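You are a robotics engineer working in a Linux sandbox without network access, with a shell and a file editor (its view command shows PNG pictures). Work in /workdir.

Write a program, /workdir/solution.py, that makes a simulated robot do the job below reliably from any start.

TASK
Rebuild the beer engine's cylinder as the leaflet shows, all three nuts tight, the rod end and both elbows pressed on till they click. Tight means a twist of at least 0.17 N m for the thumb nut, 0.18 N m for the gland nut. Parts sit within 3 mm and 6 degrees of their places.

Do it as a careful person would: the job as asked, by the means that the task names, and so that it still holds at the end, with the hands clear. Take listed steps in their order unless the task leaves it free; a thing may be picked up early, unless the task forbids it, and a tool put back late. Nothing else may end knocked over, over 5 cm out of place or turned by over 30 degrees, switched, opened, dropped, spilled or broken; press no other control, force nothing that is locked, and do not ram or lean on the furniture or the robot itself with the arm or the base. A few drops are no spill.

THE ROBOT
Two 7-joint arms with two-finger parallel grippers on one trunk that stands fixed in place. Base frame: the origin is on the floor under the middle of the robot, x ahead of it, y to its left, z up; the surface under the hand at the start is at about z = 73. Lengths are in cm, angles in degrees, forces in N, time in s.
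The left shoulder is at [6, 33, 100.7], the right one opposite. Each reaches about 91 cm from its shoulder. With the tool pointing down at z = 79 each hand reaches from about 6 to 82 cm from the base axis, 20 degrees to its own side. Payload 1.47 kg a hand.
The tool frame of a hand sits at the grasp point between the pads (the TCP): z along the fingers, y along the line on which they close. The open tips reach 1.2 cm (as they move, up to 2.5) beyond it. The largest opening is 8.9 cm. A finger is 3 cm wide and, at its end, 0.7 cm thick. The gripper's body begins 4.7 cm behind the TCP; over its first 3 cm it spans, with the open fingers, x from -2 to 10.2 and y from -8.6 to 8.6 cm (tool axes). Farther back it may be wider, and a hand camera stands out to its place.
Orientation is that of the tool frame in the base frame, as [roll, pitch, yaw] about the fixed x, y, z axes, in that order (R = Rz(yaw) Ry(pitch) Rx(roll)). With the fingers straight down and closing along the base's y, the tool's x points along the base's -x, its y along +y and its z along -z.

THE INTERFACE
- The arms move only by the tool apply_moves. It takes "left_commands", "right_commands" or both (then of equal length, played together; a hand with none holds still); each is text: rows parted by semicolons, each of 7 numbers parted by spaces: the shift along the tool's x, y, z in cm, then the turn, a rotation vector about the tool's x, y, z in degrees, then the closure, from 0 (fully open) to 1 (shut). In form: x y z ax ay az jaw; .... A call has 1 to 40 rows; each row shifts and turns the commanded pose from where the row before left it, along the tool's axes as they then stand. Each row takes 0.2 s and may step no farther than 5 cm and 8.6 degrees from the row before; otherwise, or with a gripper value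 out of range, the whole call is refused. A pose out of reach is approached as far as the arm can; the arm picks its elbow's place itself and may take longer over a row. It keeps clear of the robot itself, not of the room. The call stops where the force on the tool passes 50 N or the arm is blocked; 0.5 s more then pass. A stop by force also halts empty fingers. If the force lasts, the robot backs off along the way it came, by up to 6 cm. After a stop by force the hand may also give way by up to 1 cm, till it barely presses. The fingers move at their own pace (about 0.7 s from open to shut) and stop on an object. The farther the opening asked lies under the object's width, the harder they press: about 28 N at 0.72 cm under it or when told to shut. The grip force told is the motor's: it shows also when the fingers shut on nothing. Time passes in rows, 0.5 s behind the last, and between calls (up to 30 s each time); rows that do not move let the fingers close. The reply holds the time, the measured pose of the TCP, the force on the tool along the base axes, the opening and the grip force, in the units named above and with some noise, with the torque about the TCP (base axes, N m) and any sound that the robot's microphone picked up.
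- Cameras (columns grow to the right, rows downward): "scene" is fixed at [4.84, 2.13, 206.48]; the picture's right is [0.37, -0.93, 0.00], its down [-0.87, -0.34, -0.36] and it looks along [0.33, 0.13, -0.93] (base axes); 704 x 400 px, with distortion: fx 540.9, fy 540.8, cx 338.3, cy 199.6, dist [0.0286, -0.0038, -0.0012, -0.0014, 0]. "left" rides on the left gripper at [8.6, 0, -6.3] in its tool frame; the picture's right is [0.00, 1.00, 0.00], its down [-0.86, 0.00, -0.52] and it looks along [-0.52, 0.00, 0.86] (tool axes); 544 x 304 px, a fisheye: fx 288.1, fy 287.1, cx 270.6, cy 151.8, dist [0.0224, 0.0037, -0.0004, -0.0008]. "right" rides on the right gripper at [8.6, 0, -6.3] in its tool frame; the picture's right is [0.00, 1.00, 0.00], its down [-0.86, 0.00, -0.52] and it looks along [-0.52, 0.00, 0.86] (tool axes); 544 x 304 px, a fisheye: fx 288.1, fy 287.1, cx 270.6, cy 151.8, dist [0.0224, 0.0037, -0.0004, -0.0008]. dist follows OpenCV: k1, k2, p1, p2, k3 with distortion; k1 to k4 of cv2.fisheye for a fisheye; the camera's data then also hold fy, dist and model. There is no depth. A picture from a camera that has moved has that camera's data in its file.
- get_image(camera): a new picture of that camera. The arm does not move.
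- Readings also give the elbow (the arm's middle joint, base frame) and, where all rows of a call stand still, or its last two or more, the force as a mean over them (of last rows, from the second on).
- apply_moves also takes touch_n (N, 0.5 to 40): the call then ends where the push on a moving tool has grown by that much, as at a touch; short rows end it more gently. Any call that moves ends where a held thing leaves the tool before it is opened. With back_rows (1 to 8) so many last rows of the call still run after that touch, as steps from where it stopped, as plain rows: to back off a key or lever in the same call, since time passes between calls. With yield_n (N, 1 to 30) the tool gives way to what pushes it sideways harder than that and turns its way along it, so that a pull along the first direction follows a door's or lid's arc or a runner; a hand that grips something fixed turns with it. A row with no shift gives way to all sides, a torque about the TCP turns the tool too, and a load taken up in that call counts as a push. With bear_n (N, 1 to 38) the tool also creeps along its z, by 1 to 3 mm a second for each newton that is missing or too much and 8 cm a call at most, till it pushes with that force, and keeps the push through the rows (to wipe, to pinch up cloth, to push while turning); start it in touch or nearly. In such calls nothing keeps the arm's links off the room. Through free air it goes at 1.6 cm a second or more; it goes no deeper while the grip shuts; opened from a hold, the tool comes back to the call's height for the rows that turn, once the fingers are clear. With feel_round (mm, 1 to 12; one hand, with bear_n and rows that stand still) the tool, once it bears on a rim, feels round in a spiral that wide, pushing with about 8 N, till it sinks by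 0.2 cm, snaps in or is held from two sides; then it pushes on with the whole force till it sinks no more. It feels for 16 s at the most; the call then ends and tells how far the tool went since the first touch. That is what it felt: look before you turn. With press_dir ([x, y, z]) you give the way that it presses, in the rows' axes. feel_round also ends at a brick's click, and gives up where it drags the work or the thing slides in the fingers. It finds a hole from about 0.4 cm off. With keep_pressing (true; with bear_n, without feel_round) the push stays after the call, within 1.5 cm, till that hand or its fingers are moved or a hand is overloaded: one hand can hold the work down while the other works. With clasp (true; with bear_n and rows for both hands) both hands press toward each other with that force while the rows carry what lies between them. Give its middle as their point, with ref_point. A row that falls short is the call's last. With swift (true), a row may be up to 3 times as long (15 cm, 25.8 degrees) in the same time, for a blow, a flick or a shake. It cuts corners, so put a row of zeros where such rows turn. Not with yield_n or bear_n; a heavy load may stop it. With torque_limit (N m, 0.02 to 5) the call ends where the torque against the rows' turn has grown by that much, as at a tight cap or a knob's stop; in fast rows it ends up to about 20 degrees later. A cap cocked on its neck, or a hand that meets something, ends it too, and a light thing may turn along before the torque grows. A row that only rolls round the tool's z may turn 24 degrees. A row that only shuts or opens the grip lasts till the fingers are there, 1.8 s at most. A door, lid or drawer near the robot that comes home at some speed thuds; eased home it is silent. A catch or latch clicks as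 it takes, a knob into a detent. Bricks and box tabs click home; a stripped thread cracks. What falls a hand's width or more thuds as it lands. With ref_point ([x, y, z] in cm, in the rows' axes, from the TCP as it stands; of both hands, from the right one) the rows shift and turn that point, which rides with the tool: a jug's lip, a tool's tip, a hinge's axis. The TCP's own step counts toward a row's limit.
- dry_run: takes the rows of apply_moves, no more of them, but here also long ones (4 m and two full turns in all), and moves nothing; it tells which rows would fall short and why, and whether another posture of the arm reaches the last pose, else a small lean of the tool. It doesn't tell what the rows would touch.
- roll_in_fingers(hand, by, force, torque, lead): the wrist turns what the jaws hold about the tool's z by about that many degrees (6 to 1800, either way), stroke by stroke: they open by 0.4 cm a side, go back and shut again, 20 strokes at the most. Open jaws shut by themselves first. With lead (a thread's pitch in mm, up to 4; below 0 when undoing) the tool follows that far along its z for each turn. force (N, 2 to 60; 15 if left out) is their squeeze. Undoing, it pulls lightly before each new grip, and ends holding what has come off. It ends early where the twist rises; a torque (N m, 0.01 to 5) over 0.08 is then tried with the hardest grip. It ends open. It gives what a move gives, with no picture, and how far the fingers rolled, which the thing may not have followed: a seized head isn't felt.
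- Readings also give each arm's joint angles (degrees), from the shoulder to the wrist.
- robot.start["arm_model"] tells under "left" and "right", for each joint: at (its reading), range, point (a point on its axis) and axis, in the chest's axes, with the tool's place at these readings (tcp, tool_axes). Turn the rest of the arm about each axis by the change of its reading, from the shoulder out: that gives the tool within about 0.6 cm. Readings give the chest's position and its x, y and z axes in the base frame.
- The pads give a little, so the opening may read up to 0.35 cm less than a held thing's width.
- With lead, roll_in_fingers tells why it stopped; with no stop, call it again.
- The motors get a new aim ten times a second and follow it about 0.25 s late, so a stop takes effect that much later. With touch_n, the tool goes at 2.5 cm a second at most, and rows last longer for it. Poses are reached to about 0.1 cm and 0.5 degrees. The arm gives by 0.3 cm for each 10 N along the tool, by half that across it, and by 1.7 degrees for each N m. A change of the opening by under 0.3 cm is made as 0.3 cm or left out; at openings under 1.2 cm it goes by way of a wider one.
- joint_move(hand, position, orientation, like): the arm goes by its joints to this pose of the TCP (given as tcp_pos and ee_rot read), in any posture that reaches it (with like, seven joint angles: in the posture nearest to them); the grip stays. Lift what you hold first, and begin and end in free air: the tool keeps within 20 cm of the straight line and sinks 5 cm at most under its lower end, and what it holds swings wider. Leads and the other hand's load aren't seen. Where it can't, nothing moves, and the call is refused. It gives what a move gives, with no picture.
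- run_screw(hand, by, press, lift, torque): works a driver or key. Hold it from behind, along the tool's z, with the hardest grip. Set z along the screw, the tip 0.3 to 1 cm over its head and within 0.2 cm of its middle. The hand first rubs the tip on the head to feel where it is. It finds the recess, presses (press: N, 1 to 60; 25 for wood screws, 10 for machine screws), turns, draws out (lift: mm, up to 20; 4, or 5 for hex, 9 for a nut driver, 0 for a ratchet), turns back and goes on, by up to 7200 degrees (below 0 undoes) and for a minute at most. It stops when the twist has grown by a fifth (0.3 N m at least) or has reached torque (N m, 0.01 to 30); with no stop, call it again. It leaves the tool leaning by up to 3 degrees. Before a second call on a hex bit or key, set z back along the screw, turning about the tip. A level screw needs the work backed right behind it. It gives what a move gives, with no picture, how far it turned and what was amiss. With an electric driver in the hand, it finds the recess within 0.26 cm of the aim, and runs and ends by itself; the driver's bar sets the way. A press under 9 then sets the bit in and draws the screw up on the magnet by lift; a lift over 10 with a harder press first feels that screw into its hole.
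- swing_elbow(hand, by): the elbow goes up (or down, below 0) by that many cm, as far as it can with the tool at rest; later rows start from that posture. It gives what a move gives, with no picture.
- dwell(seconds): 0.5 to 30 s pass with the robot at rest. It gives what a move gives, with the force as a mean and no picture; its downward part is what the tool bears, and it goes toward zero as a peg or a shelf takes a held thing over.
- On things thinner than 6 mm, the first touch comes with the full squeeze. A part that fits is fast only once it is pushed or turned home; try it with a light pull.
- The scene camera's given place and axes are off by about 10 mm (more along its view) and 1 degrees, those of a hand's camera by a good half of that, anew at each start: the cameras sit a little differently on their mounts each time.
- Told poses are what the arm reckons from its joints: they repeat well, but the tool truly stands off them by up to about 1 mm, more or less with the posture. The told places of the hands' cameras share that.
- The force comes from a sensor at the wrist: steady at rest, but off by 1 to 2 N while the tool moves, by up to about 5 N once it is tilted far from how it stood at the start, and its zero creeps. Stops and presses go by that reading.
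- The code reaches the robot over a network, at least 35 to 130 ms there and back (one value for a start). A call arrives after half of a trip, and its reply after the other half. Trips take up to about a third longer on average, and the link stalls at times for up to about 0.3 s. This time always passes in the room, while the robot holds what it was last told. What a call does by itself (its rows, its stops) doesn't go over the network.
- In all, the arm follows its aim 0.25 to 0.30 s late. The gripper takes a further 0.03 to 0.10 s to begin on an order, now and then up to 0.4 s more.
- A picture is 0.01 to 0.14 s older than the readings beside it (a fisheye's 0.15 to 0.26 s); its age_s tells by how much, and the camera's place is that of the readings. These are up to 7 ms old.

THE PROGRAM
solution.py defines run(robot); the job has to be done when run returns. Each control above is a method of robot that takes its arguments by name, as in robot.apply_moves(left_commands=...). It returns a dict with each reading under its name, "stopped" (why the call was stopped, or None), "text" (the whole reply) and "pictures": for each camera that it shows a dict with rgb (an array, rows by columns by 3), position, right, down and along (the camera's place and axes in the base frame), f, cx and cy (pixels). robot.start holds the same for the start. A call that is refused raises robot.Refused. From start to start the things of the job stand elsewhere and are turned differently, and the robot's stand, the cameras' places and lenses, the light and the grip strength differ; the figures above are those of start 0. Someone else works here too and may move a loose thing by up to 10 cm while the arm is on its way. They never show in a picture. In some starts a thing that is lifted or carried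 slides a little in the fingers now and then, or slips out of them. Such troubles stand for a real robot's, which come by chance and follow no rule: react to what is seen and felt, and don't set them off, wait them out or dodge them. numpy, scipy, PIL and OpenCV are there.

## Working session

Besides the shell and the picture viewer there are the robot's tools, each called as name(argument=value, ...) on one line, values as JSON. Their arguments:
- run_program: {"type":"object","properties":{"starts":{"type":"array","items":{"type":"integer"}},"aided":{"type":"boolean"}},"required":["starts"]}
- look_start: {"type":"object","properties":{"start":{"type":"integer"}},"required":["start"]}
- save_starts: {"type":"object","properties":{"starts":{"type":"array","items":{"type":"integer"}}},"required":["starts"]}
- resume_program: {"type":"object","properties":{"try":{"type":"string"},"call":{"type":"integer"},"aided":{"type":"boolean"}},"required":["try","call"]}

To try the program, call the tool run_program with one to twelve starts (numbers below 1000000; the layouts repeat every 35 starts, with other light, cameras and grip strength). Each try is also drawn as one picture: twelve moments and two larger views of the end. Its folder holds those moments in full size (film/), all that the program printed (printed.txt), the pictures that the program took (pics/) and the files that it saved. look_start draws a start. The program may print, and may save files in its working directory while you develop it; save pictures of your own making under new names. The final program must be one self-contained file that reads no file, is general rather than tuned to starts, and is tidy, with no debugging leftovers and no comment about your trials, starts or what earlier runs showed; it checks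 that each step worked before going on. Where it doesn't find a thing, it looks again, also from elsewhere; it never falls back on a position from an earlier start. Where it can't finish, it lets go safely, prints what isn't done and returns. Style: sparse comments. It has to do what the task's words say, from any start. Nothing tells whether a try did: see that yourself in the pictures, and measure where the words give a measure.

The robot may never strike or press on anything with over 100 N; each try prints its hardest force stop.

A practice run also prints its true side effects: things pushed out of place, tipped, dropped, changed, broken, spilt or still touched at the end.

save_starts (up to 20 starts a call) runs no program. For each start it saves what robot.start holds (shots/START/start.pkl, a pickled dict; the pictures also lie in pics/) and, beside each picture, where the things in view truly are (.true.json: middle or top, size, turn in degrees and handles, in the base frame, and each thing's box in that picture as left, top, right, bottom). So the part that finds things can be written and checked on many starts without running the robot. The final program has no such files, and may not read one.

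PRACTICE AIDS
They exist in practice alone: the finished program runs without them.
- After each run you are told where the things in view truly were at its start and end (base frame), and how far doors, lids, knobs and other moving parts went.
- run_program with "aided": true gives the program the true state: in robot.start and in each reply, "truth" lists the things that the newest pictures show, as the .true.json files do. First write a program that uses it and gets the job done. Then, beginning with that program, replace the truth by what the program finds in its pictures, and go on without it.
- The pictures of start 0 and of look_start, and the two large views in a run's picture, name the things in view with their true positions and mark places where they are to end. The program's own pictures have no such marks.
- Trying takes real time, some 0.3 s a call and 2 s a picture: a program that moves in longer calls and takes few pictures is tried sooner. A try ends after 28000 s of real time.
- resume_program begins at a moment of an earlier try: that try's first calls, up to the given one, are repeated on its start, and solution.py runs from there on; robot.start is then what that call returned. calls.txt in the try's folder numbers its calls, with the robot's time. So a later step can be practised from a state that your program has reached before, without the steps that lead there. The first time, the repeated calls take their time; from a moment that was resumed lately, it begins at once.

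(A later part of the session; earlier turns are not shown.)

```bash
cd /workdir && wc -l src/* && cat dev/build.sh && cat dev/ed.py && cat src/a_geom.py src/b_shot.py src/c_models.py
```

```text
   224 src/a_geom.py
   183 src/b_shot.py
   176 src/c_models.py
    83 src/d_arm.py
   347 src/e_hand.py
   393 src/f_find.py
   179 src/g_cell.py
   135 src/h_grips.py
   203 src/i_plan.py
   449 src/j_handle.py
    85 src/k_nuts.py
   240 src/l_job.py
     9 src/z_run.py
  2706 total
#!/bin/bash
# build.sh [final | state.pkl]; env: MAIN, STOP, DROP
cd /workdir
if [ "$1" = final ]; then cat src/[a-z]_*.py > solution.py; else
  cat src/[a-y]_*.py ${MAIN:-dev/m2.py} dev/logger.py > solution.py
  echo "STOP = ${STOP:-None}; DROP = ${DROP:-None}" >> solution.py
  python3 -c "
import sys,zlib,base64,pickle
f='$1'
print('STATE =',repr(base64.b64encode(zlib.compress(open(f,'rb').read())).decode() if f else None))
if f: print('resume at call',pickle.load(open(f,'rb'))['n'],file=sys.stderr)" >> solution.py
fi
python3 -m py_compile solution.py && wc -l solution.py
def sub(f,a,b,n=1):
    f=f if '/' in f else __import__('glob').glob(f'/workdir/src/{f}_*.py')[0]
    s=open(f).read(); assert s.count(a)>=1,(f,a); open(f,'w').write(s.replace(a,b) if n==0 else s.replace(a,b,n))
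def cut(f,start,end,new):
    f=f if '/' in f else __import__('glob').glob(f'/workdir/src/{f}_*.py')[0]
    a=open(f).read(); i=a.index(start); j=a.index(end,i) if end else len(a); open(f,'w').write(a[:i]+new+a[j:])
"""Rebuilds the beer engine's cylinder. Lengths in cm, angles in degrees, base frame."""
import math
from contextlib import suppress
from itertools import chain, islice, product

import cv2
import numpy as np
from scipy.spatial.distance import cdist
from scipy.spatial.transform import Rotation

HANDS = ("left", "right")
UP = np.array([0.0, 0.0, 1.0])
DOWN = np.diag([-1.0, 1.0, -1.0])
WIDEST = 8.88
CAMERA = np.array([8.6, 0.0, -6.3])
HOVER, CLOSE = 7.0, 3.7
GIVE = np.array([0.015, 0.015, 0.03])


class Trouble(Exception):
    """A step did not work."""


# ---------------------------------------------------------------- frames

def turn(v):
    return cv2.Rodrigues(np.radians(np.asarray(v, float)))[0]


def turn_of(R):
    return Rotation.from_matrix(R).as_rotvec(degrees=True)


def frame(p=(0, 0, 0), R=None):
    T = np.eye(4)
    T[:3, 3] = p
    if R is not None:
        T[:3, :3] = R
    return T


def shift(x=0.0, y=0.0, z=0.0):
    return frame((x, y, z))


def spin(x=0.0, y=0.0, z=0.0):
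    return frame(R=turn((x, y, z)))


def above(T, by):
    return shift(z=by) @ T


def inv(T):
    return frame(-T[:3, :3].T @ T[:3, 3], T[:3, :3].T)


def carry(T, P):
    return np.asarray(P, float) @ T[:3, :3].T + T[:3, 3]


def carry_all(poses, p):
    return poses[:, :3, :3] @ np.asarray(p, float) + poses[:, :3, 3]


def nudged(T, d):
    """T shifted by d[:3] and turned about its own origin by d[3:6], both in the outer axes."""
    return frame(T[:3, 3] + d[:3], turn(d[3:6]) @ T[:3, :3])


def unit(v):
    v = np.asarray(v, float)
    return v / (np.linalg.norm(v, axis=-1, keepdims=True) + 1e-12)


def norm(v):
    return float(np.linalg.norm(v))


def wrap(a):
    return (a + 180.0) % 360.0 - 180.0


def ramp(x, low, high):
    return np.clip((x - low) / (high - low), 0, 1)


def heading(v):
    return math.degrees(math.atan2(v[1], v[0]))


def between(a, b):
    return math.degrees(math.acos(np.clip(unit(a) @ unit(b), -1, 1)))


def swing(a, b):
    """The shortest turn that takes direction a to direction b."""
    axis = np.cross(a, b)
    if norm(axis) < 1e-9:
        axis = np.cross(a, (0.3, 0.5, 0.8))
    return turn(unit(axis) * between(a, b))


def apart(A, B):
    return norm(A[:2, 3] - B[:2, 3])


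# ---------------------------------------------------------------- solids

class Lathe:
    """A solid of revolution about its z; outline and bore are lists of (z, radius)."""

    def __init__(self, outline, bore=None, at=None, rims=None):
        self.outline = np.array(outline, float)
        self.bore = None if bore is None else np.array(bore, float)
        self.at = np.eye(4) if at is None else at
        self.back = inv(self.at)
        mouths = [] if bore is None else [bore[0], bore[-1]]
        self.rims = list(outline) + mouths if rims is None else rims

    def depth(self, P):
        """Roughly the distance of the points from the solid; below zero inside it."""
        x, y, z = np.moveaxis(carry(self.back, P), -1, 0)
        r = np.hypot(x, y)
        side = r - np.interp(z, *self.outline.T)
        if self.bore is not None:
            side = np.maximum(side, np.interp(z, *self.bore.T) - r)
        ends = np.maximum(self.outline[0, 0] - z, z - self.outline[-1, 0])
        return np.where((side > 0) & (ends > 0), np.hypot(side, ends), np.maximum(side, ends))

    def edges(self, eye, step):
        ex, ey, ez = carry(self.back, eye)
        P, T = [], []
        for z, r in self.rims:
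            a = np.linspace(0, 2 * np.pi, max(16, int(6.3 * r / step)), endpoint=False)
            c, s = np.cos(a), np.sin(a)
            P.append(np.stack([r * c, r * s, z + 0 * a], 1))
            T.append(np.stack([-s, c, 0 * a], 1))
        for (z0, r0), (z1, r1) in zip(self.outline, self.outline[1:]):
            if z1 - z0 < 0.05:
                continue
            k = (r0 + (r1 - r0) / (z1 - z0) * (ez - z0)) / (math.hypot(ex, ey) + 1e-9)
            if abs(k) >= 1:
                continue
            n = max(1, int((z1 - z0) / step))
            t = (np.arange(n)[:, None] + 0.5) / n
            for a in math.atan2(ey, ex) + math.acos(k) * np.array([1, -1]):
                p0 = np.array([r0 * math.cos(a), r0 * math.sin(a), z0])
                p1 = np.array([r1 * math.cos(a), r1 * math.sin(a), z1])
                P.append(p0 + t * (p1 - p0))
                T.append(np.tile(unit(p1 - p0), (n, 1)))
        if not P:
            return np.zeros((0, 3)), np.zeros((0, 3))
        return carry(self.at, np.vstack(P)), np.vstack(T) @ self.at[:3, :3].T


class Box:
    def __init__(self, low, high):
        self.low, self.high = np.array(low, float), np.array(high, float)

    def depth(self, P):
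        d = np.maximum(self.low - P, P - self.high)
        return np.linalg.norm(np.maximum(d, 0), axis=-1) + np.minimum(d.max(-1), 0)

    def edges(self, eye, step):
        P, T = [], []
        for i in range(3):
            j, k = (i + 1) % 3, (i + 2) % 3
            n = max(1, int((self.high[i] - self.low[i]) / step))
            for a in (self.low[j], self.high[j]):
                for b in (self.low[k], self.high[k]):
                    p = np.empty((n, 3))
                    p[:, i] = self.low[i] + (np.arange(n) + 0.5) / n * (self.high[i] - self.low[i])
                    p[:, j], p[:, k] = a, b
                    P.append(p)
                    T.append(np.tile(np.eye(3)[i], (n, 1)))
        return np.vstack(P), np.vstack(T)


class Mouth:
    """The round edge of a hole in a face whose normal is z."""

    def __init__(self, x, y, z, r):
        self.ring = Lathe([(z, r), (z, r)], at=shift(x, y), rims=[(z, r)])

    def depth(self, P):
        return np.full(P.shape[:-1], 1e3)

    def edges(self, eye, step):
        return self.ring.edges(eye, step / 2)


class Wire:
    """A straight edge by itself."""

    def __init__(self, a, b):
        self.a, self.b = np.array(a, float), np.array(b, float)

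    def edges(self, eye, step):
        n = max(1, int(norm(self.b - self.a) / step))
        return self.a + (np.arange(n)[:, None] + 0.5) / n * (self.b - self.a), np.tile(unit(self.b - self.a), (n, 1))


def depth_in(solids, P):
    return np.min([s.depth(P) for s in solids], axis=0)


RAY_STEPS = np.cumsum(np.linspace(0.06, 0.6, 26))


def hidden(solids, P, eye, far=0.0):
    """Which points the solids hide from the eye; beyond the first few cm, up to far, roughly."""
    steps = np.r_[RAY_STEPS, np.arange(RAY_STEPS[-1] + 0.7, far, 0.9)]
    depth = depth_in(solids, P[:, None] + unit(eye - P)[:, None] * steps[:, None])
    return (depth < np.where(steps > RAY_STEPS[-1], 0.25, -0.015)).any(1)


def screened(screens, P, eye):
    """Which points lie behind one of the screens, pairs of solids and pose."""
    behind = np.zeros(len(P), bool)
    for solids, pose in screens if len(P) else ():
        back = inv(pose)
        behind |= hidden(solids, carry(back, P), carry(back, eye), min(norm(eye - P.mean(0)), 28))
    return behind


# ---------------------------------------------------------------- pictures

def glare(picture):
    """From 0 for a well exposed picture to 1 for one that is washed out."""
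    return ramp(np.mean(picture["rgb"][..., 1] > 250), 0.12, 0.5)


class Shot:
    """A picture, with the told place of its camera and of the tool that carries it."""

    def __init__(self, picture, mount, tool=None, opening=WIDEST):
        self.rgb = np.ascontiguousarray(picture["rgb"])
        self.smooth = cv2.GaussianBlur(self.rgb.astype(np.float32), (0, 0), 0.6)
        axes = np.stack([picture[k] for k in ("right", "down", "along")], 1)
        u, _, v = np.linalg.svd(axes)
        self.told = frame(picture["position"], u @ v)
        self.mount, self.tool, self.opening, self.glare = mount, tool, opening, glare(picture)
        self.focal = np.array([picture["f"], picture.get("fy", picture["f"])])
        self.centre = np.array([picture["cx"], picture["cy"]])
        self.dist = np.array(picture.get("dist", [0] * 5), float)
        self.fisheye = picture.get("model") == "fisheye"
        self.size = np.array(self.rgb.shape[1::-1])
        self.blind = np.zeros(self.rgb.shape[:2], np.uint8)
        if tool is not None:
            self.mask_fingers()

    def place(self, mount=None):
        m = self.mount if mount is None else mount
        return self.told @ frame(m[:3], turn(m[3:]))

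    def lens(self, Q):
        x, y, z = np.moveaxis(Q, -1, 0)
        k = self.dist
        if self.fisheye:
            r = np.hypot(x, y) + 1e-12
            t = np.arctan2(r, z)
            s = t * (1 + t * t * (k[0] + t * t * (k[1] + t * t * (k[2] + t * t * k[3])))) / r
            s = np.where(t < 1.45, s, 9 / r)
            return self.centre + self.focal * np.stack([x * s, y * s], -1)
        z = np.maximum(z, 0.8 * np.hypot(x, y) + 1e-9)
        x, y = x / z, y / z
        q = x * x + y * y
        s = 1 + q * (k[0] + q * (k[1] + q * k[4]))
        return self.centre + self.focal * np.stack([x * s + 2 * k[2] * x * y + k[3] * (q + 2 * x * x),
                                                    y * s + k[2] * (q + 2 * y * y) + 2 * k[3] * x * y], -1)

    def pixel(self, P):
        return self.lens(carry(inv(self.place()), P))

    def ray(self, uv):
        uv = np.asarray(uv, float)
        K = np.array([[self.focal[0], 0, self.centre[0]], [0, self.focal[1], self.centre[1]], [0, 0, 1]])
        undo = cv2.fisheye.undistortPoints if self.fisheye else cv2.undistortPoints
        n = undo(uv.reshape(-1, 1, 2), K, self.dist).reshape(-1, 2)
        return unit(np.c_[n, np.ones(len(n))] @ self.place()[:3, :3].T).reshape(uv.shape[:-1] + (3,))

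    def at_height(self, uv, z):
        eye, d = self.place()[:3, 3], self.ray(uv)
        return eye + d * (z - eye[2]) / np.minimum(d[..., 2:], -1e-3)

    def mask_fingers(self):
        self.blind[:] = 0
        for corners in finger_hulls(self.opening):
            t = np.linspace(0, 1, 5)[:, None, None, None]
            dense = (corners[:, None] * t + corners[None] * (1 - t)).reshape(-1, 3)
            uv = self.pixel(carry(self.tool, dense))
            cv2.fillConvexPoly(self.blind, cv2.convexHull(np.round(uv).astype(np.int32)), 1)
        grow = 5 if self.mount.any() else 45
        self.blind = cv2.dilate(self.blind, np.ones((grow, grow), np.uint8))

    def mask_sheet(self, pose, low, high):
        """Leaves out what an upright rectangle (in the yz plane of pose) covers."""
        Y, Z = np.meshgrid(np.linspace(low[0], high[0], 16), np.linspace(low[1], high[1], 12))
        uv = self.pixel(carry(pose, np.stack([0 * Y, Y, Z], -1)))
        for quad in np.stack([uv[:-1, :-1], uv[1:, :-1], uv[1:, 1:], uv[:-1, 1:]], 2).reshape(-1, 4, 2):
            if np.ptp(quad, axis=0).max() < 200:
                cv2.fillConvexPoly(self.blind, np.round(quad).astype(np.int32), 1)

    def sees(self, uv, border=2):
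        inside = ((uv >= border) & (uv <= self.size - 1 - border)).all(-1)
        u, v = np.moveaxis(np.clip(np.round(uv), 0, self.size - 1).astype(int), -1, 0)
        return inside & (self.blind[v, u] == 0)


def sample(image, uv):
    flat = uv.reshape(len(uv), -1, 2).astype(np.float32)
    out = cv2.remap(image, flat[..., 0], flat[..., 1], cv2.INTER_LINEAR, borderMode=cv2.BORDER_REPLICATE)
    return out.reshape(uv.shape[:-1] + image.shape[2:])


def tip_reach(opening):
    """How far the finger tips stand beyond the TCP."""
    return math.sqrt(5.5 ** 2 - (opening / 2 - 0.9) ** 2) - 2.99


def finger_hulls(opening):
    tip, half = tip_reach(opening), opening / 2
    pad = [(x, half + y, tip - z) for x in (-1.6, 1.6) for y, z in ((0, 0), (0.75, 0), (0, 4.0), (1.35, 4.0))]
    link = [(x, half + y, tip - z) for x in (-1.6, 1.6) for y, z in ((0.2, 3.6), (1.8, 3.6), (-1, 7), (3.6, 6.5))]
    return [np.array(h) * (1, side, 1) for h in (pad, link) for side in (-1, 1)]


# ---------------------------------------------------------------- fitting models to edges

class Sight:
    """A body in a shot. relative(x) gives the body's pose in the camera's axes for parameters x."""

    def __init__(self, shot, solids, relative, screens=(), clear=False, masked=True):
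        self.shot, self.image, self.solids, self.relative = shot, shot.smooth, solids, relative
        self.screens, self.clear, self.masked = screens, clear, masked

    def outline(self, x):
        shot, T = self.shot, self.relative(x)
        eye = inv(T)[:3, 3]
        step = max(0.08, 3.0 * norm(eye) / shot.focal[0])
        parts = [s.edges(eye, step) for s in self.solids]
        P, tangent = np.vstack([p for p, _ in parts]), np.vstack([t for _, t in parts])
        uv = shot.lens(carry(T, P))
        keep = shot.sees(uv, 3) if self.masked else ((uv > 3) & (uv < shot.size - 4)).all(1)
        P, tangent, uv = P[keep], tangent[keep], uv[keep]
        keep = np.ones(len(P), bool)
        if len(P) and not self.clear:
            keep &= ~hidden(self.solids, P, eye)
        keep[keep] = ~screened(self.screens, carry(shot.place() @ T, P[keep]), shot.place()[:3, 3])
        self.P, tangent, self.uv = P[keep], tangent[keep], uv[keep]
        self.along = unit(shot.lens(carry(T, self.P + 0.01 * tangent)) - self.uv)
        self.normal = self.along[:, ::-1] * (1, -1)

    def profiles(self, reach):
        """The strength of the colour step at half-pixel offsets across each outline point."""
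        offsets = np.arange(-reach - 1, reach + 1.01, 0.5)
        line = self.uv[:, None] + offsets[:, None] * self.normal[:, None]
        colour = sum(sample(self.image, line + k * self.along[:, None]) for k in (-1, 0, 1)) / 3
        step = np.linalg.norm(colour[:, 2:] - colour[:, :-2], axis=2)
        return offsets[1:-1], step, step / (colour[:, 1:-1].mean(2) + 40)

    def match(self, x, reach):
        self.outline(x)
        if not len(self.P):
            self.target, self.weight = self.uv, np.zeros(0)
            return
        offsets, step, contrast = self.profiles(reach)
        a, b, c = step[:, :-2], step[:, 1:-1], step[:, 2:]
        offsets, contrast = offsets[1:-1], contrast[:, 1:-1]
        merit = ((b >= a) & (b > c)) * np.sqrt(contrast) * np.exp(-0.6 * (offsets / reach) ** 2)
        i, j = np.arange(len(b)), merit.argmax(1)
        a, b, c = a[i, j], b[i, j], c[i, j]
        offset = offsets[j] + 0.25 * np.clip((c - a) / (2 * b - a - c + 1e-6), -1, 1)
        self.target = self.uv + offset[:, None] * self.normal
        self.weight = (merit[i, j] > 0) * np.clip((contrast[i, j] - 0.025) / 0.08, 0, 1)

    def misses(self, x):
        return ((self.shot.lens(carry(self.relative(x), self.P)) - self.target) * self.normal).sum(1)


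class Fit:
    """Gauss-Newton on the edges of several sights, with a Gaussian prior of the given spread."""

    def __init__(self, sights, start, spread, reaches=(5, 4, 3, 2, 2, 1.5), centre=None, matched=False):
        x, spread = np.array(start, float), np.array(spread, float)
        centre = x.copy() if centre is None else np.array(centre, float)
        free = np.flatnonzero(spread > 0)
        stiff = 1 / spread[free] ** 2
        for reach in reaches:
            for s in () if matched else sights:
                s.match(x, reach)
            weight = np.concatenate([s.weight for s in sights])
            miss = np.concatenate([s.misses(x) for s in sights])
            J = np.stack([np.concatenate([s.misses(x + 1e-3 * np.eye(len(x))[k]) for s in sights]) - miss
                          for k in free], 1) * 1e3
            d = np.zeros(len(free))
            for scale in (0.6, 0.4, 0.3, 0.3):
                w = 0.5 * weight / (1 + ((miss + J @ d) / (scale * reach)) ** 2) ** 2
                H = (J.T * w) @ J + np.diag(stiff)
                d = -np.linalg.solve(H, (J.T * w) @ miss + stiff * (x - centre)[free])
            x[free] += d
        self.x, self.count = x, len(miss)
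        self.error = np.zeros(len(x))
        self.error[free] = np.sqrt(np.diag(np.linalg.inv(H)))
        self.shares = [float(np.mean(s.weight * (abs(s.misses(x)) < 0.9))) if len(s.weight) else 0.0 for s in sights]
        self.share = float(np.mean(weight * (abs(miss + J @ d) < 0.9))) if len(miss) else 0.0


# ---------------------------------------------------------------- the things of the job
# The bottom end's frame lies on the bench under the cylinder's axis, with the IN tab toward -x.

BENCH = 73.0
SEAT, FLOOR, TIE_TOP, TIE_APART = 3.05, 3.2, 17.65, 5.0
INLET_X, OUTLET_X = -5.82, -4.6
BARREL_TALL, TOP_THICK, BOSS_TOP, PISTON_TALL = 11.75, 1.3, 4.3, 21.0
STEM, BLOCK_TOP, BLOCK_X = 1.07, 2.2, -19.97


def tube(tall, outer, inner):
    return [Lathe([(0, outer), (tall, outer)], [(0, inner), (tall, inner)])]


def elbow(stem):
    return [Lathe([(0, stem - 0.1), (0.15, stem), (STEM, stem), (STEM + 0.01, 0.89), (3.12, 0.89), (3.29, 0.72)],
                  rims=[(0, stem - 0.1), (STEM + 0.01, 0.89), (3.29, 0.72)]),
            Lathe([(0.8, 0.47), (1.95, 0.47), (2.38, 0.36)], at=shift(z=2.5) @ spin(y=-90), rims=[(2.38, 0.36)])]


BALL = [(2.9 + 0.73 * math.sin(t), 0.73 * math.cos(t)) for t in (-0.9, -0.45, 0, 0.45, 0.9, 1.35)]
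BOTTOM_END = [Box((-8.65, -7.9, 0), (6.3, 7.9, 0.55)), Box((-3.75, -6.27, 0.55), (3.75, 6.27, SEAT)),
              Box((-7.4, -1.6, 0.55), (-3.75, 1.6, SEAT)), Mouth(INLET_X, 0, SEAT, 0.66), Mouth(0, 0, SEAT, 0.52),
              *[Lathe([(SEAT, 0.28), (TIE_TOP, 0.28)], at=shift(y=y)) for y in (-TIE_APART, TIE_APART)]]
BLOCK = [Box((-2.25, -8, 0), (2.25, 8, BLOCK_TOP)), Mouth(0, 0, BLOCK_TOP, 0.65),
         Mouth(0, 6, BLOCK_TOP, 0.5), Mouth(0, -6, BLOCK_TOP, 0.5)]
TOWER = [Lathe([(3.2, 2.9), (15.1, 2.9)]), Box((-3.1, -6.3, 15.1), (3.1, 6.3, 18.3)), Box((-7, -1.5, 15.1), (-3.1, 1.5, 18.7)),
         Lathe([(18.3, 1.7), (20.4, 1.7), (20.41, 0.5), (24.2, 0.5)])]
LEAFLET = [Box((0, -21.15, 0), (0.05, 21.15, 30))]
LEAFLET_LEAN = 28.4

# The wall behind the bench, and generous balls round its lamps and round the side table.
WALL = 39.0
FURNITURE = np.array([(x, y, 48.5, 10.0) for x in (23, 32) for y in (-37, 47, 65)] + [(x, -69, 12, 16) for x in (-8, 6, 20, 34)])
SHAPES = {
    "barrel seal": tube(0.62, 2.94, 2.48),
    "inlet valve": [Lathe([(0, 0.42), (1.35, 0.42), (1.36, 0.95), (1.55, 1.15), (1.65, 1.12), (1.66, 0.71),
                           (2.75, 0.71), (2.86, 0.6)], rims=[(0, 0.42), (1.55, 1.15), (2.8, 0.68)])],
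    "barrel": [Lathe([(0, 2.42), (0.6, 2.42), (0.61, 2.69), (11.08, 2.69), (11.09, 2.42), (BARREL_TALL, 2.42)],
                     [(0, 2.17), (BARREL_TALL, 2.17)])],
    "piston": [Lathe([(0, 2.02), (2.65, 2.02), (2.66, 0.5), (20.82, 0.5), (PISTON_TALL, 0.33)])],
    "piston flap": tube(0.62, 1.69, 0.57),
    "top end": [Box((-3.1, -6.3, 0), (3.1, 6.3, TOP_THICK)), Box((-6, -1.5, 0), (-3.1, 1.5, TOP_THICK)),
                Mouth(OUTLET_X, 0, TOP_THICK, 0.5), Mouth(0, TIE_APART, TOP_THICK, 0.35),
                Mouth(0, -TIE_APART, TOP_THICK, 0.35), Mouth(0, 0, BOSS_TOP, 0.97),
                Lathe([(TOP_THICK, 1.28), (BOSS_TOP, 1.28)])],
    "thumb nut": [Lathe([(0, 0.87), (0.4, 0.87), (0.41, 1.23), (1.63, 1.23), (1.78, 1.12)], [(0, 0.32), (1.78, 0.32)],
                        rims=[(0, 0.87), (0.41, 1.23), (1.72, 1.17), (1.78, 0.32)])],
    "rod seal": tube(1.0, 0.88, 0.58),
    "gland nut": [Lathe([(0, 1.68), (1.85, 1.68), (1.98, 1.6)], [(0, 1.3), (1.5, 1.3), (1.51, 0.57), (1.98, 0.57)],
                        rims=[(0, 1.68), (1.92, 1.64), (1.98, 0.57)])],
    "rod end": [Lathe([(0, 0.94), (1.55, 0.94), (1.9, 0.44)] + BALL, [(0, 0.58), (1.2, 0.55), (1.21, -1)],
                      rims=[(0, 0.94), (1.55, 0.94), (0, 0.6)])],
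    "inlet elbow": elbow(0.6),
    "outlet elbow": elbow(0.44),
}


def skin(solids, gap=0.6):
    """Balls (x, y, z, radius) that stand for the solids in checks of clearance."""
    balls = []
    for s in solids:
        if isinstance(s, Box):
            ticks = [np.linspace(a, b, max(2, round((b - a) / gap / 1.3) + 1)) for a, b in zip(s.low, s.high)]
            P = np.stack(np.meshgrid(*ticks), -1).reshape(-1, 3)
            P = P[((P == s.low) | (P == s.high)).any(1)]
            balls.append(np.c_[P, np.zeros(len(P))])
        elif isinstance(s, Lathe):
            z0, z1 = s.outline[[0, -1], 0]
            heights = np.r_[np.linspace(z0, z1, int((z1 - z0) / gap) + 2), s.outline[1:-1, 0]]
            for z in np.unique(heights.round(2)):
                r = np.interp(z, *s.outline.T)
                if r < 0.52 and z0 + r < z < z1 - r:
                    P = np.array([[0, 0, z, r]])
                else:
                    a = np.linspace(0, 2 * np.pi, max(6, int(6.3 * r / gap)), endpoint=False)
                    P = np.stack([r * np.cos(a), r * np.sin(a), z + 0 * a, 0 * a], 1)
                balls.append(np.c_[carry(s.at, P[:, :3]), P[:, 3]])
    return np.vstack(balls)


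class Thing:
    def __init__(self, name, solids=None, pose=None, gap=0.6):
        self.name, self.pose = name, pose
        self.solids = SHAPES[name] if solids is None else solids
        self.skin = skin(self.solids, gap)
        self.middle = (self.skin[:, :3].min(0) + self.skin[:, :3].max(0)) / 2
        spots = np.random.default_rng(0).uniform(self.skin[:, :3].min(0), self.skin[:, :3].max(0), (6000, 3))
        self.core = spots[depth_in(self.solids, spots) < -0.1][:80]
        self.round = name not in ("top end", "inlet elbow", "outlet elbow")
        self.loose, self.lost, self.seat, self.tries = solids is None, False, None, []
        self.faint = 0.17 if name == "barrel" else 0.3

    def balls(self, pose=None):
        return np.c_[carry(self.pose if pose is None else pose, self.skin[:, :3]), self.skin[:, 3]]

    def sight(self, shot, relative, screens=()):
        sight = Sight(shot, self.solids, relative, screens)
        if self.name == "barrel":
            sight.image = glassy(shot)
        return sight

    def variants(self, pose, step=15):
        """The poses that look the same as this one; of a lying part only the one with its x upward."""
        if not self.round:
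            return [pose]
        if abs(pose[2, 2]) < 0.6:
            return [pose @ spin(z=heading(pose[2]))]
        return [pose @ spin(z=yaw) for yaw in range(0, 360, step)]

    def flip(self):
        """Swaps the ends of a part that is the same either way up; False for any other."""
        even = self.name in ("barrel seal", "barrel", "piston flap", "rod seal")
        if even:
            self.pose = self.pose @ shift(z=2 * self.middle[2]) @ spin(y=180)
        return even

    @property
    def tilt(self):
        return between(self.pose[:3, 2], UP)

    @property
    def centre(self):
        return carry(self.pose, self.middle)


# ---------------------------------------------------------------- the hand's own shape

FINGER_EDGES = [Wire(np.multiply(a, (1, side, 1)), np.multiply(b, (1, side, 1))) for side in (1, -1) for a, b in (
    ((-1.457, 4.44, -0.58), (-1.457, 4.44, 0.82)), ((-1.1, 4.44, 1.08), (1.0, 4.44, 1.08)),
    ((1.345, 4.72, 1.219), (1.345, 5.06, 1.219)), ((1.45, 5.222, 0.12), (1.45, 5.222, 1.02)))]


def slab(P, low, high):
    d = np.maximum(np.array(low) - P, P - np.array(high))
    return np.linalg.norm(np.maximum(d, 0), axis=-1) + np.minimum(d.max(-1), 0)


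def rod_depth(P, a, b, radius):
    ab = b - a
    t = np.clip(((P - a) * ab).sum(-1, keepdims=True) / (ab * ab).sum(-1, keepdims=True), 0, 1)
    return np.linalg.norm(P - a - t * ab, axis=-1) - radius


def finger_depth(P, opening):
    P = np.stack([P[..., 0], abs(P[..., 1]), P[..., 2]], -1)
    tip, half = tip_reach(opening), opening / 2
    return np.minimum(slab(P, (-1.6, half, tip - 1.4), (1.6, half + 0.7, tip)),
                      slab(P, (-1.6, half, tip - 4), (1.6, half + 1.3, tip - 1.2)))


def body_depth(P, opening):
    """Distance of points in the tool's axes from all of the hand behind the finger pads."""
    x, y, z = P[..., 0], abs(P[..., 1]), P[..., 2]
    P = np.stack([x, y, z], -1)
    tip, half = tip_reach(opening), opening / 2
    knuckle = 5.2 + 0.385 * opening
    links = np.maximum(slab(P, (-1.5, min(half + 0.2, 1.4), -8.5), (1.5, knuckle, tip - 3.8)),
                       0.62 * (y - half - 1.8) + 0.78 * (z - tip + 3.8))
    thick = np.interp(z, (-15, -4.7), (3.75, 2.3))
    body = slab(np.stack([abs(x) - thick, y, z], -1), (-9, -9, -15.5), (0, 5.1, -4.6))
    wrist = np.maximum(np.hypot(x, y) - np.interp(z, (-19, -15), (4.6, 4.0)), np.maximum(z + 15, -29 - z))
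    camera = rod_depth(P, np.array([8.7, 0, -7.3]), np.array([9.3, 0, -8.2]), 1.9)
    bracket = rod_depth(P, np.array([3.0, 0, -12.2]), np.array([9, 0, -8.5]), 0.8)
    return np.min([links, body, wrist, camera, bracket, slab(P, (-5.7, -1, -11.7), (0, 1.7, -8))], axis=0)


def hand_corners(opening):
    """Balls at the hand's outermost places, behind the finger pads."""
    balls = [(8.7, 0, -7.3, 1.9), (9.3, 0, -8.2, 1.9), (0, 0, -19, 4.6), (0, 0, -24.7, 4.8)]
    for y in (-1, 1):
        balls += [(-2.3, 5.1 * y, -4.6, 0), (2.3, 5.1 * y, -4.6, 0), (-5.7, 1.7 * y, -8, 0),
                  (0, (4.4 + 0.385 * opening) * y, -5, 0.9)]
    return np.array(balls)
```

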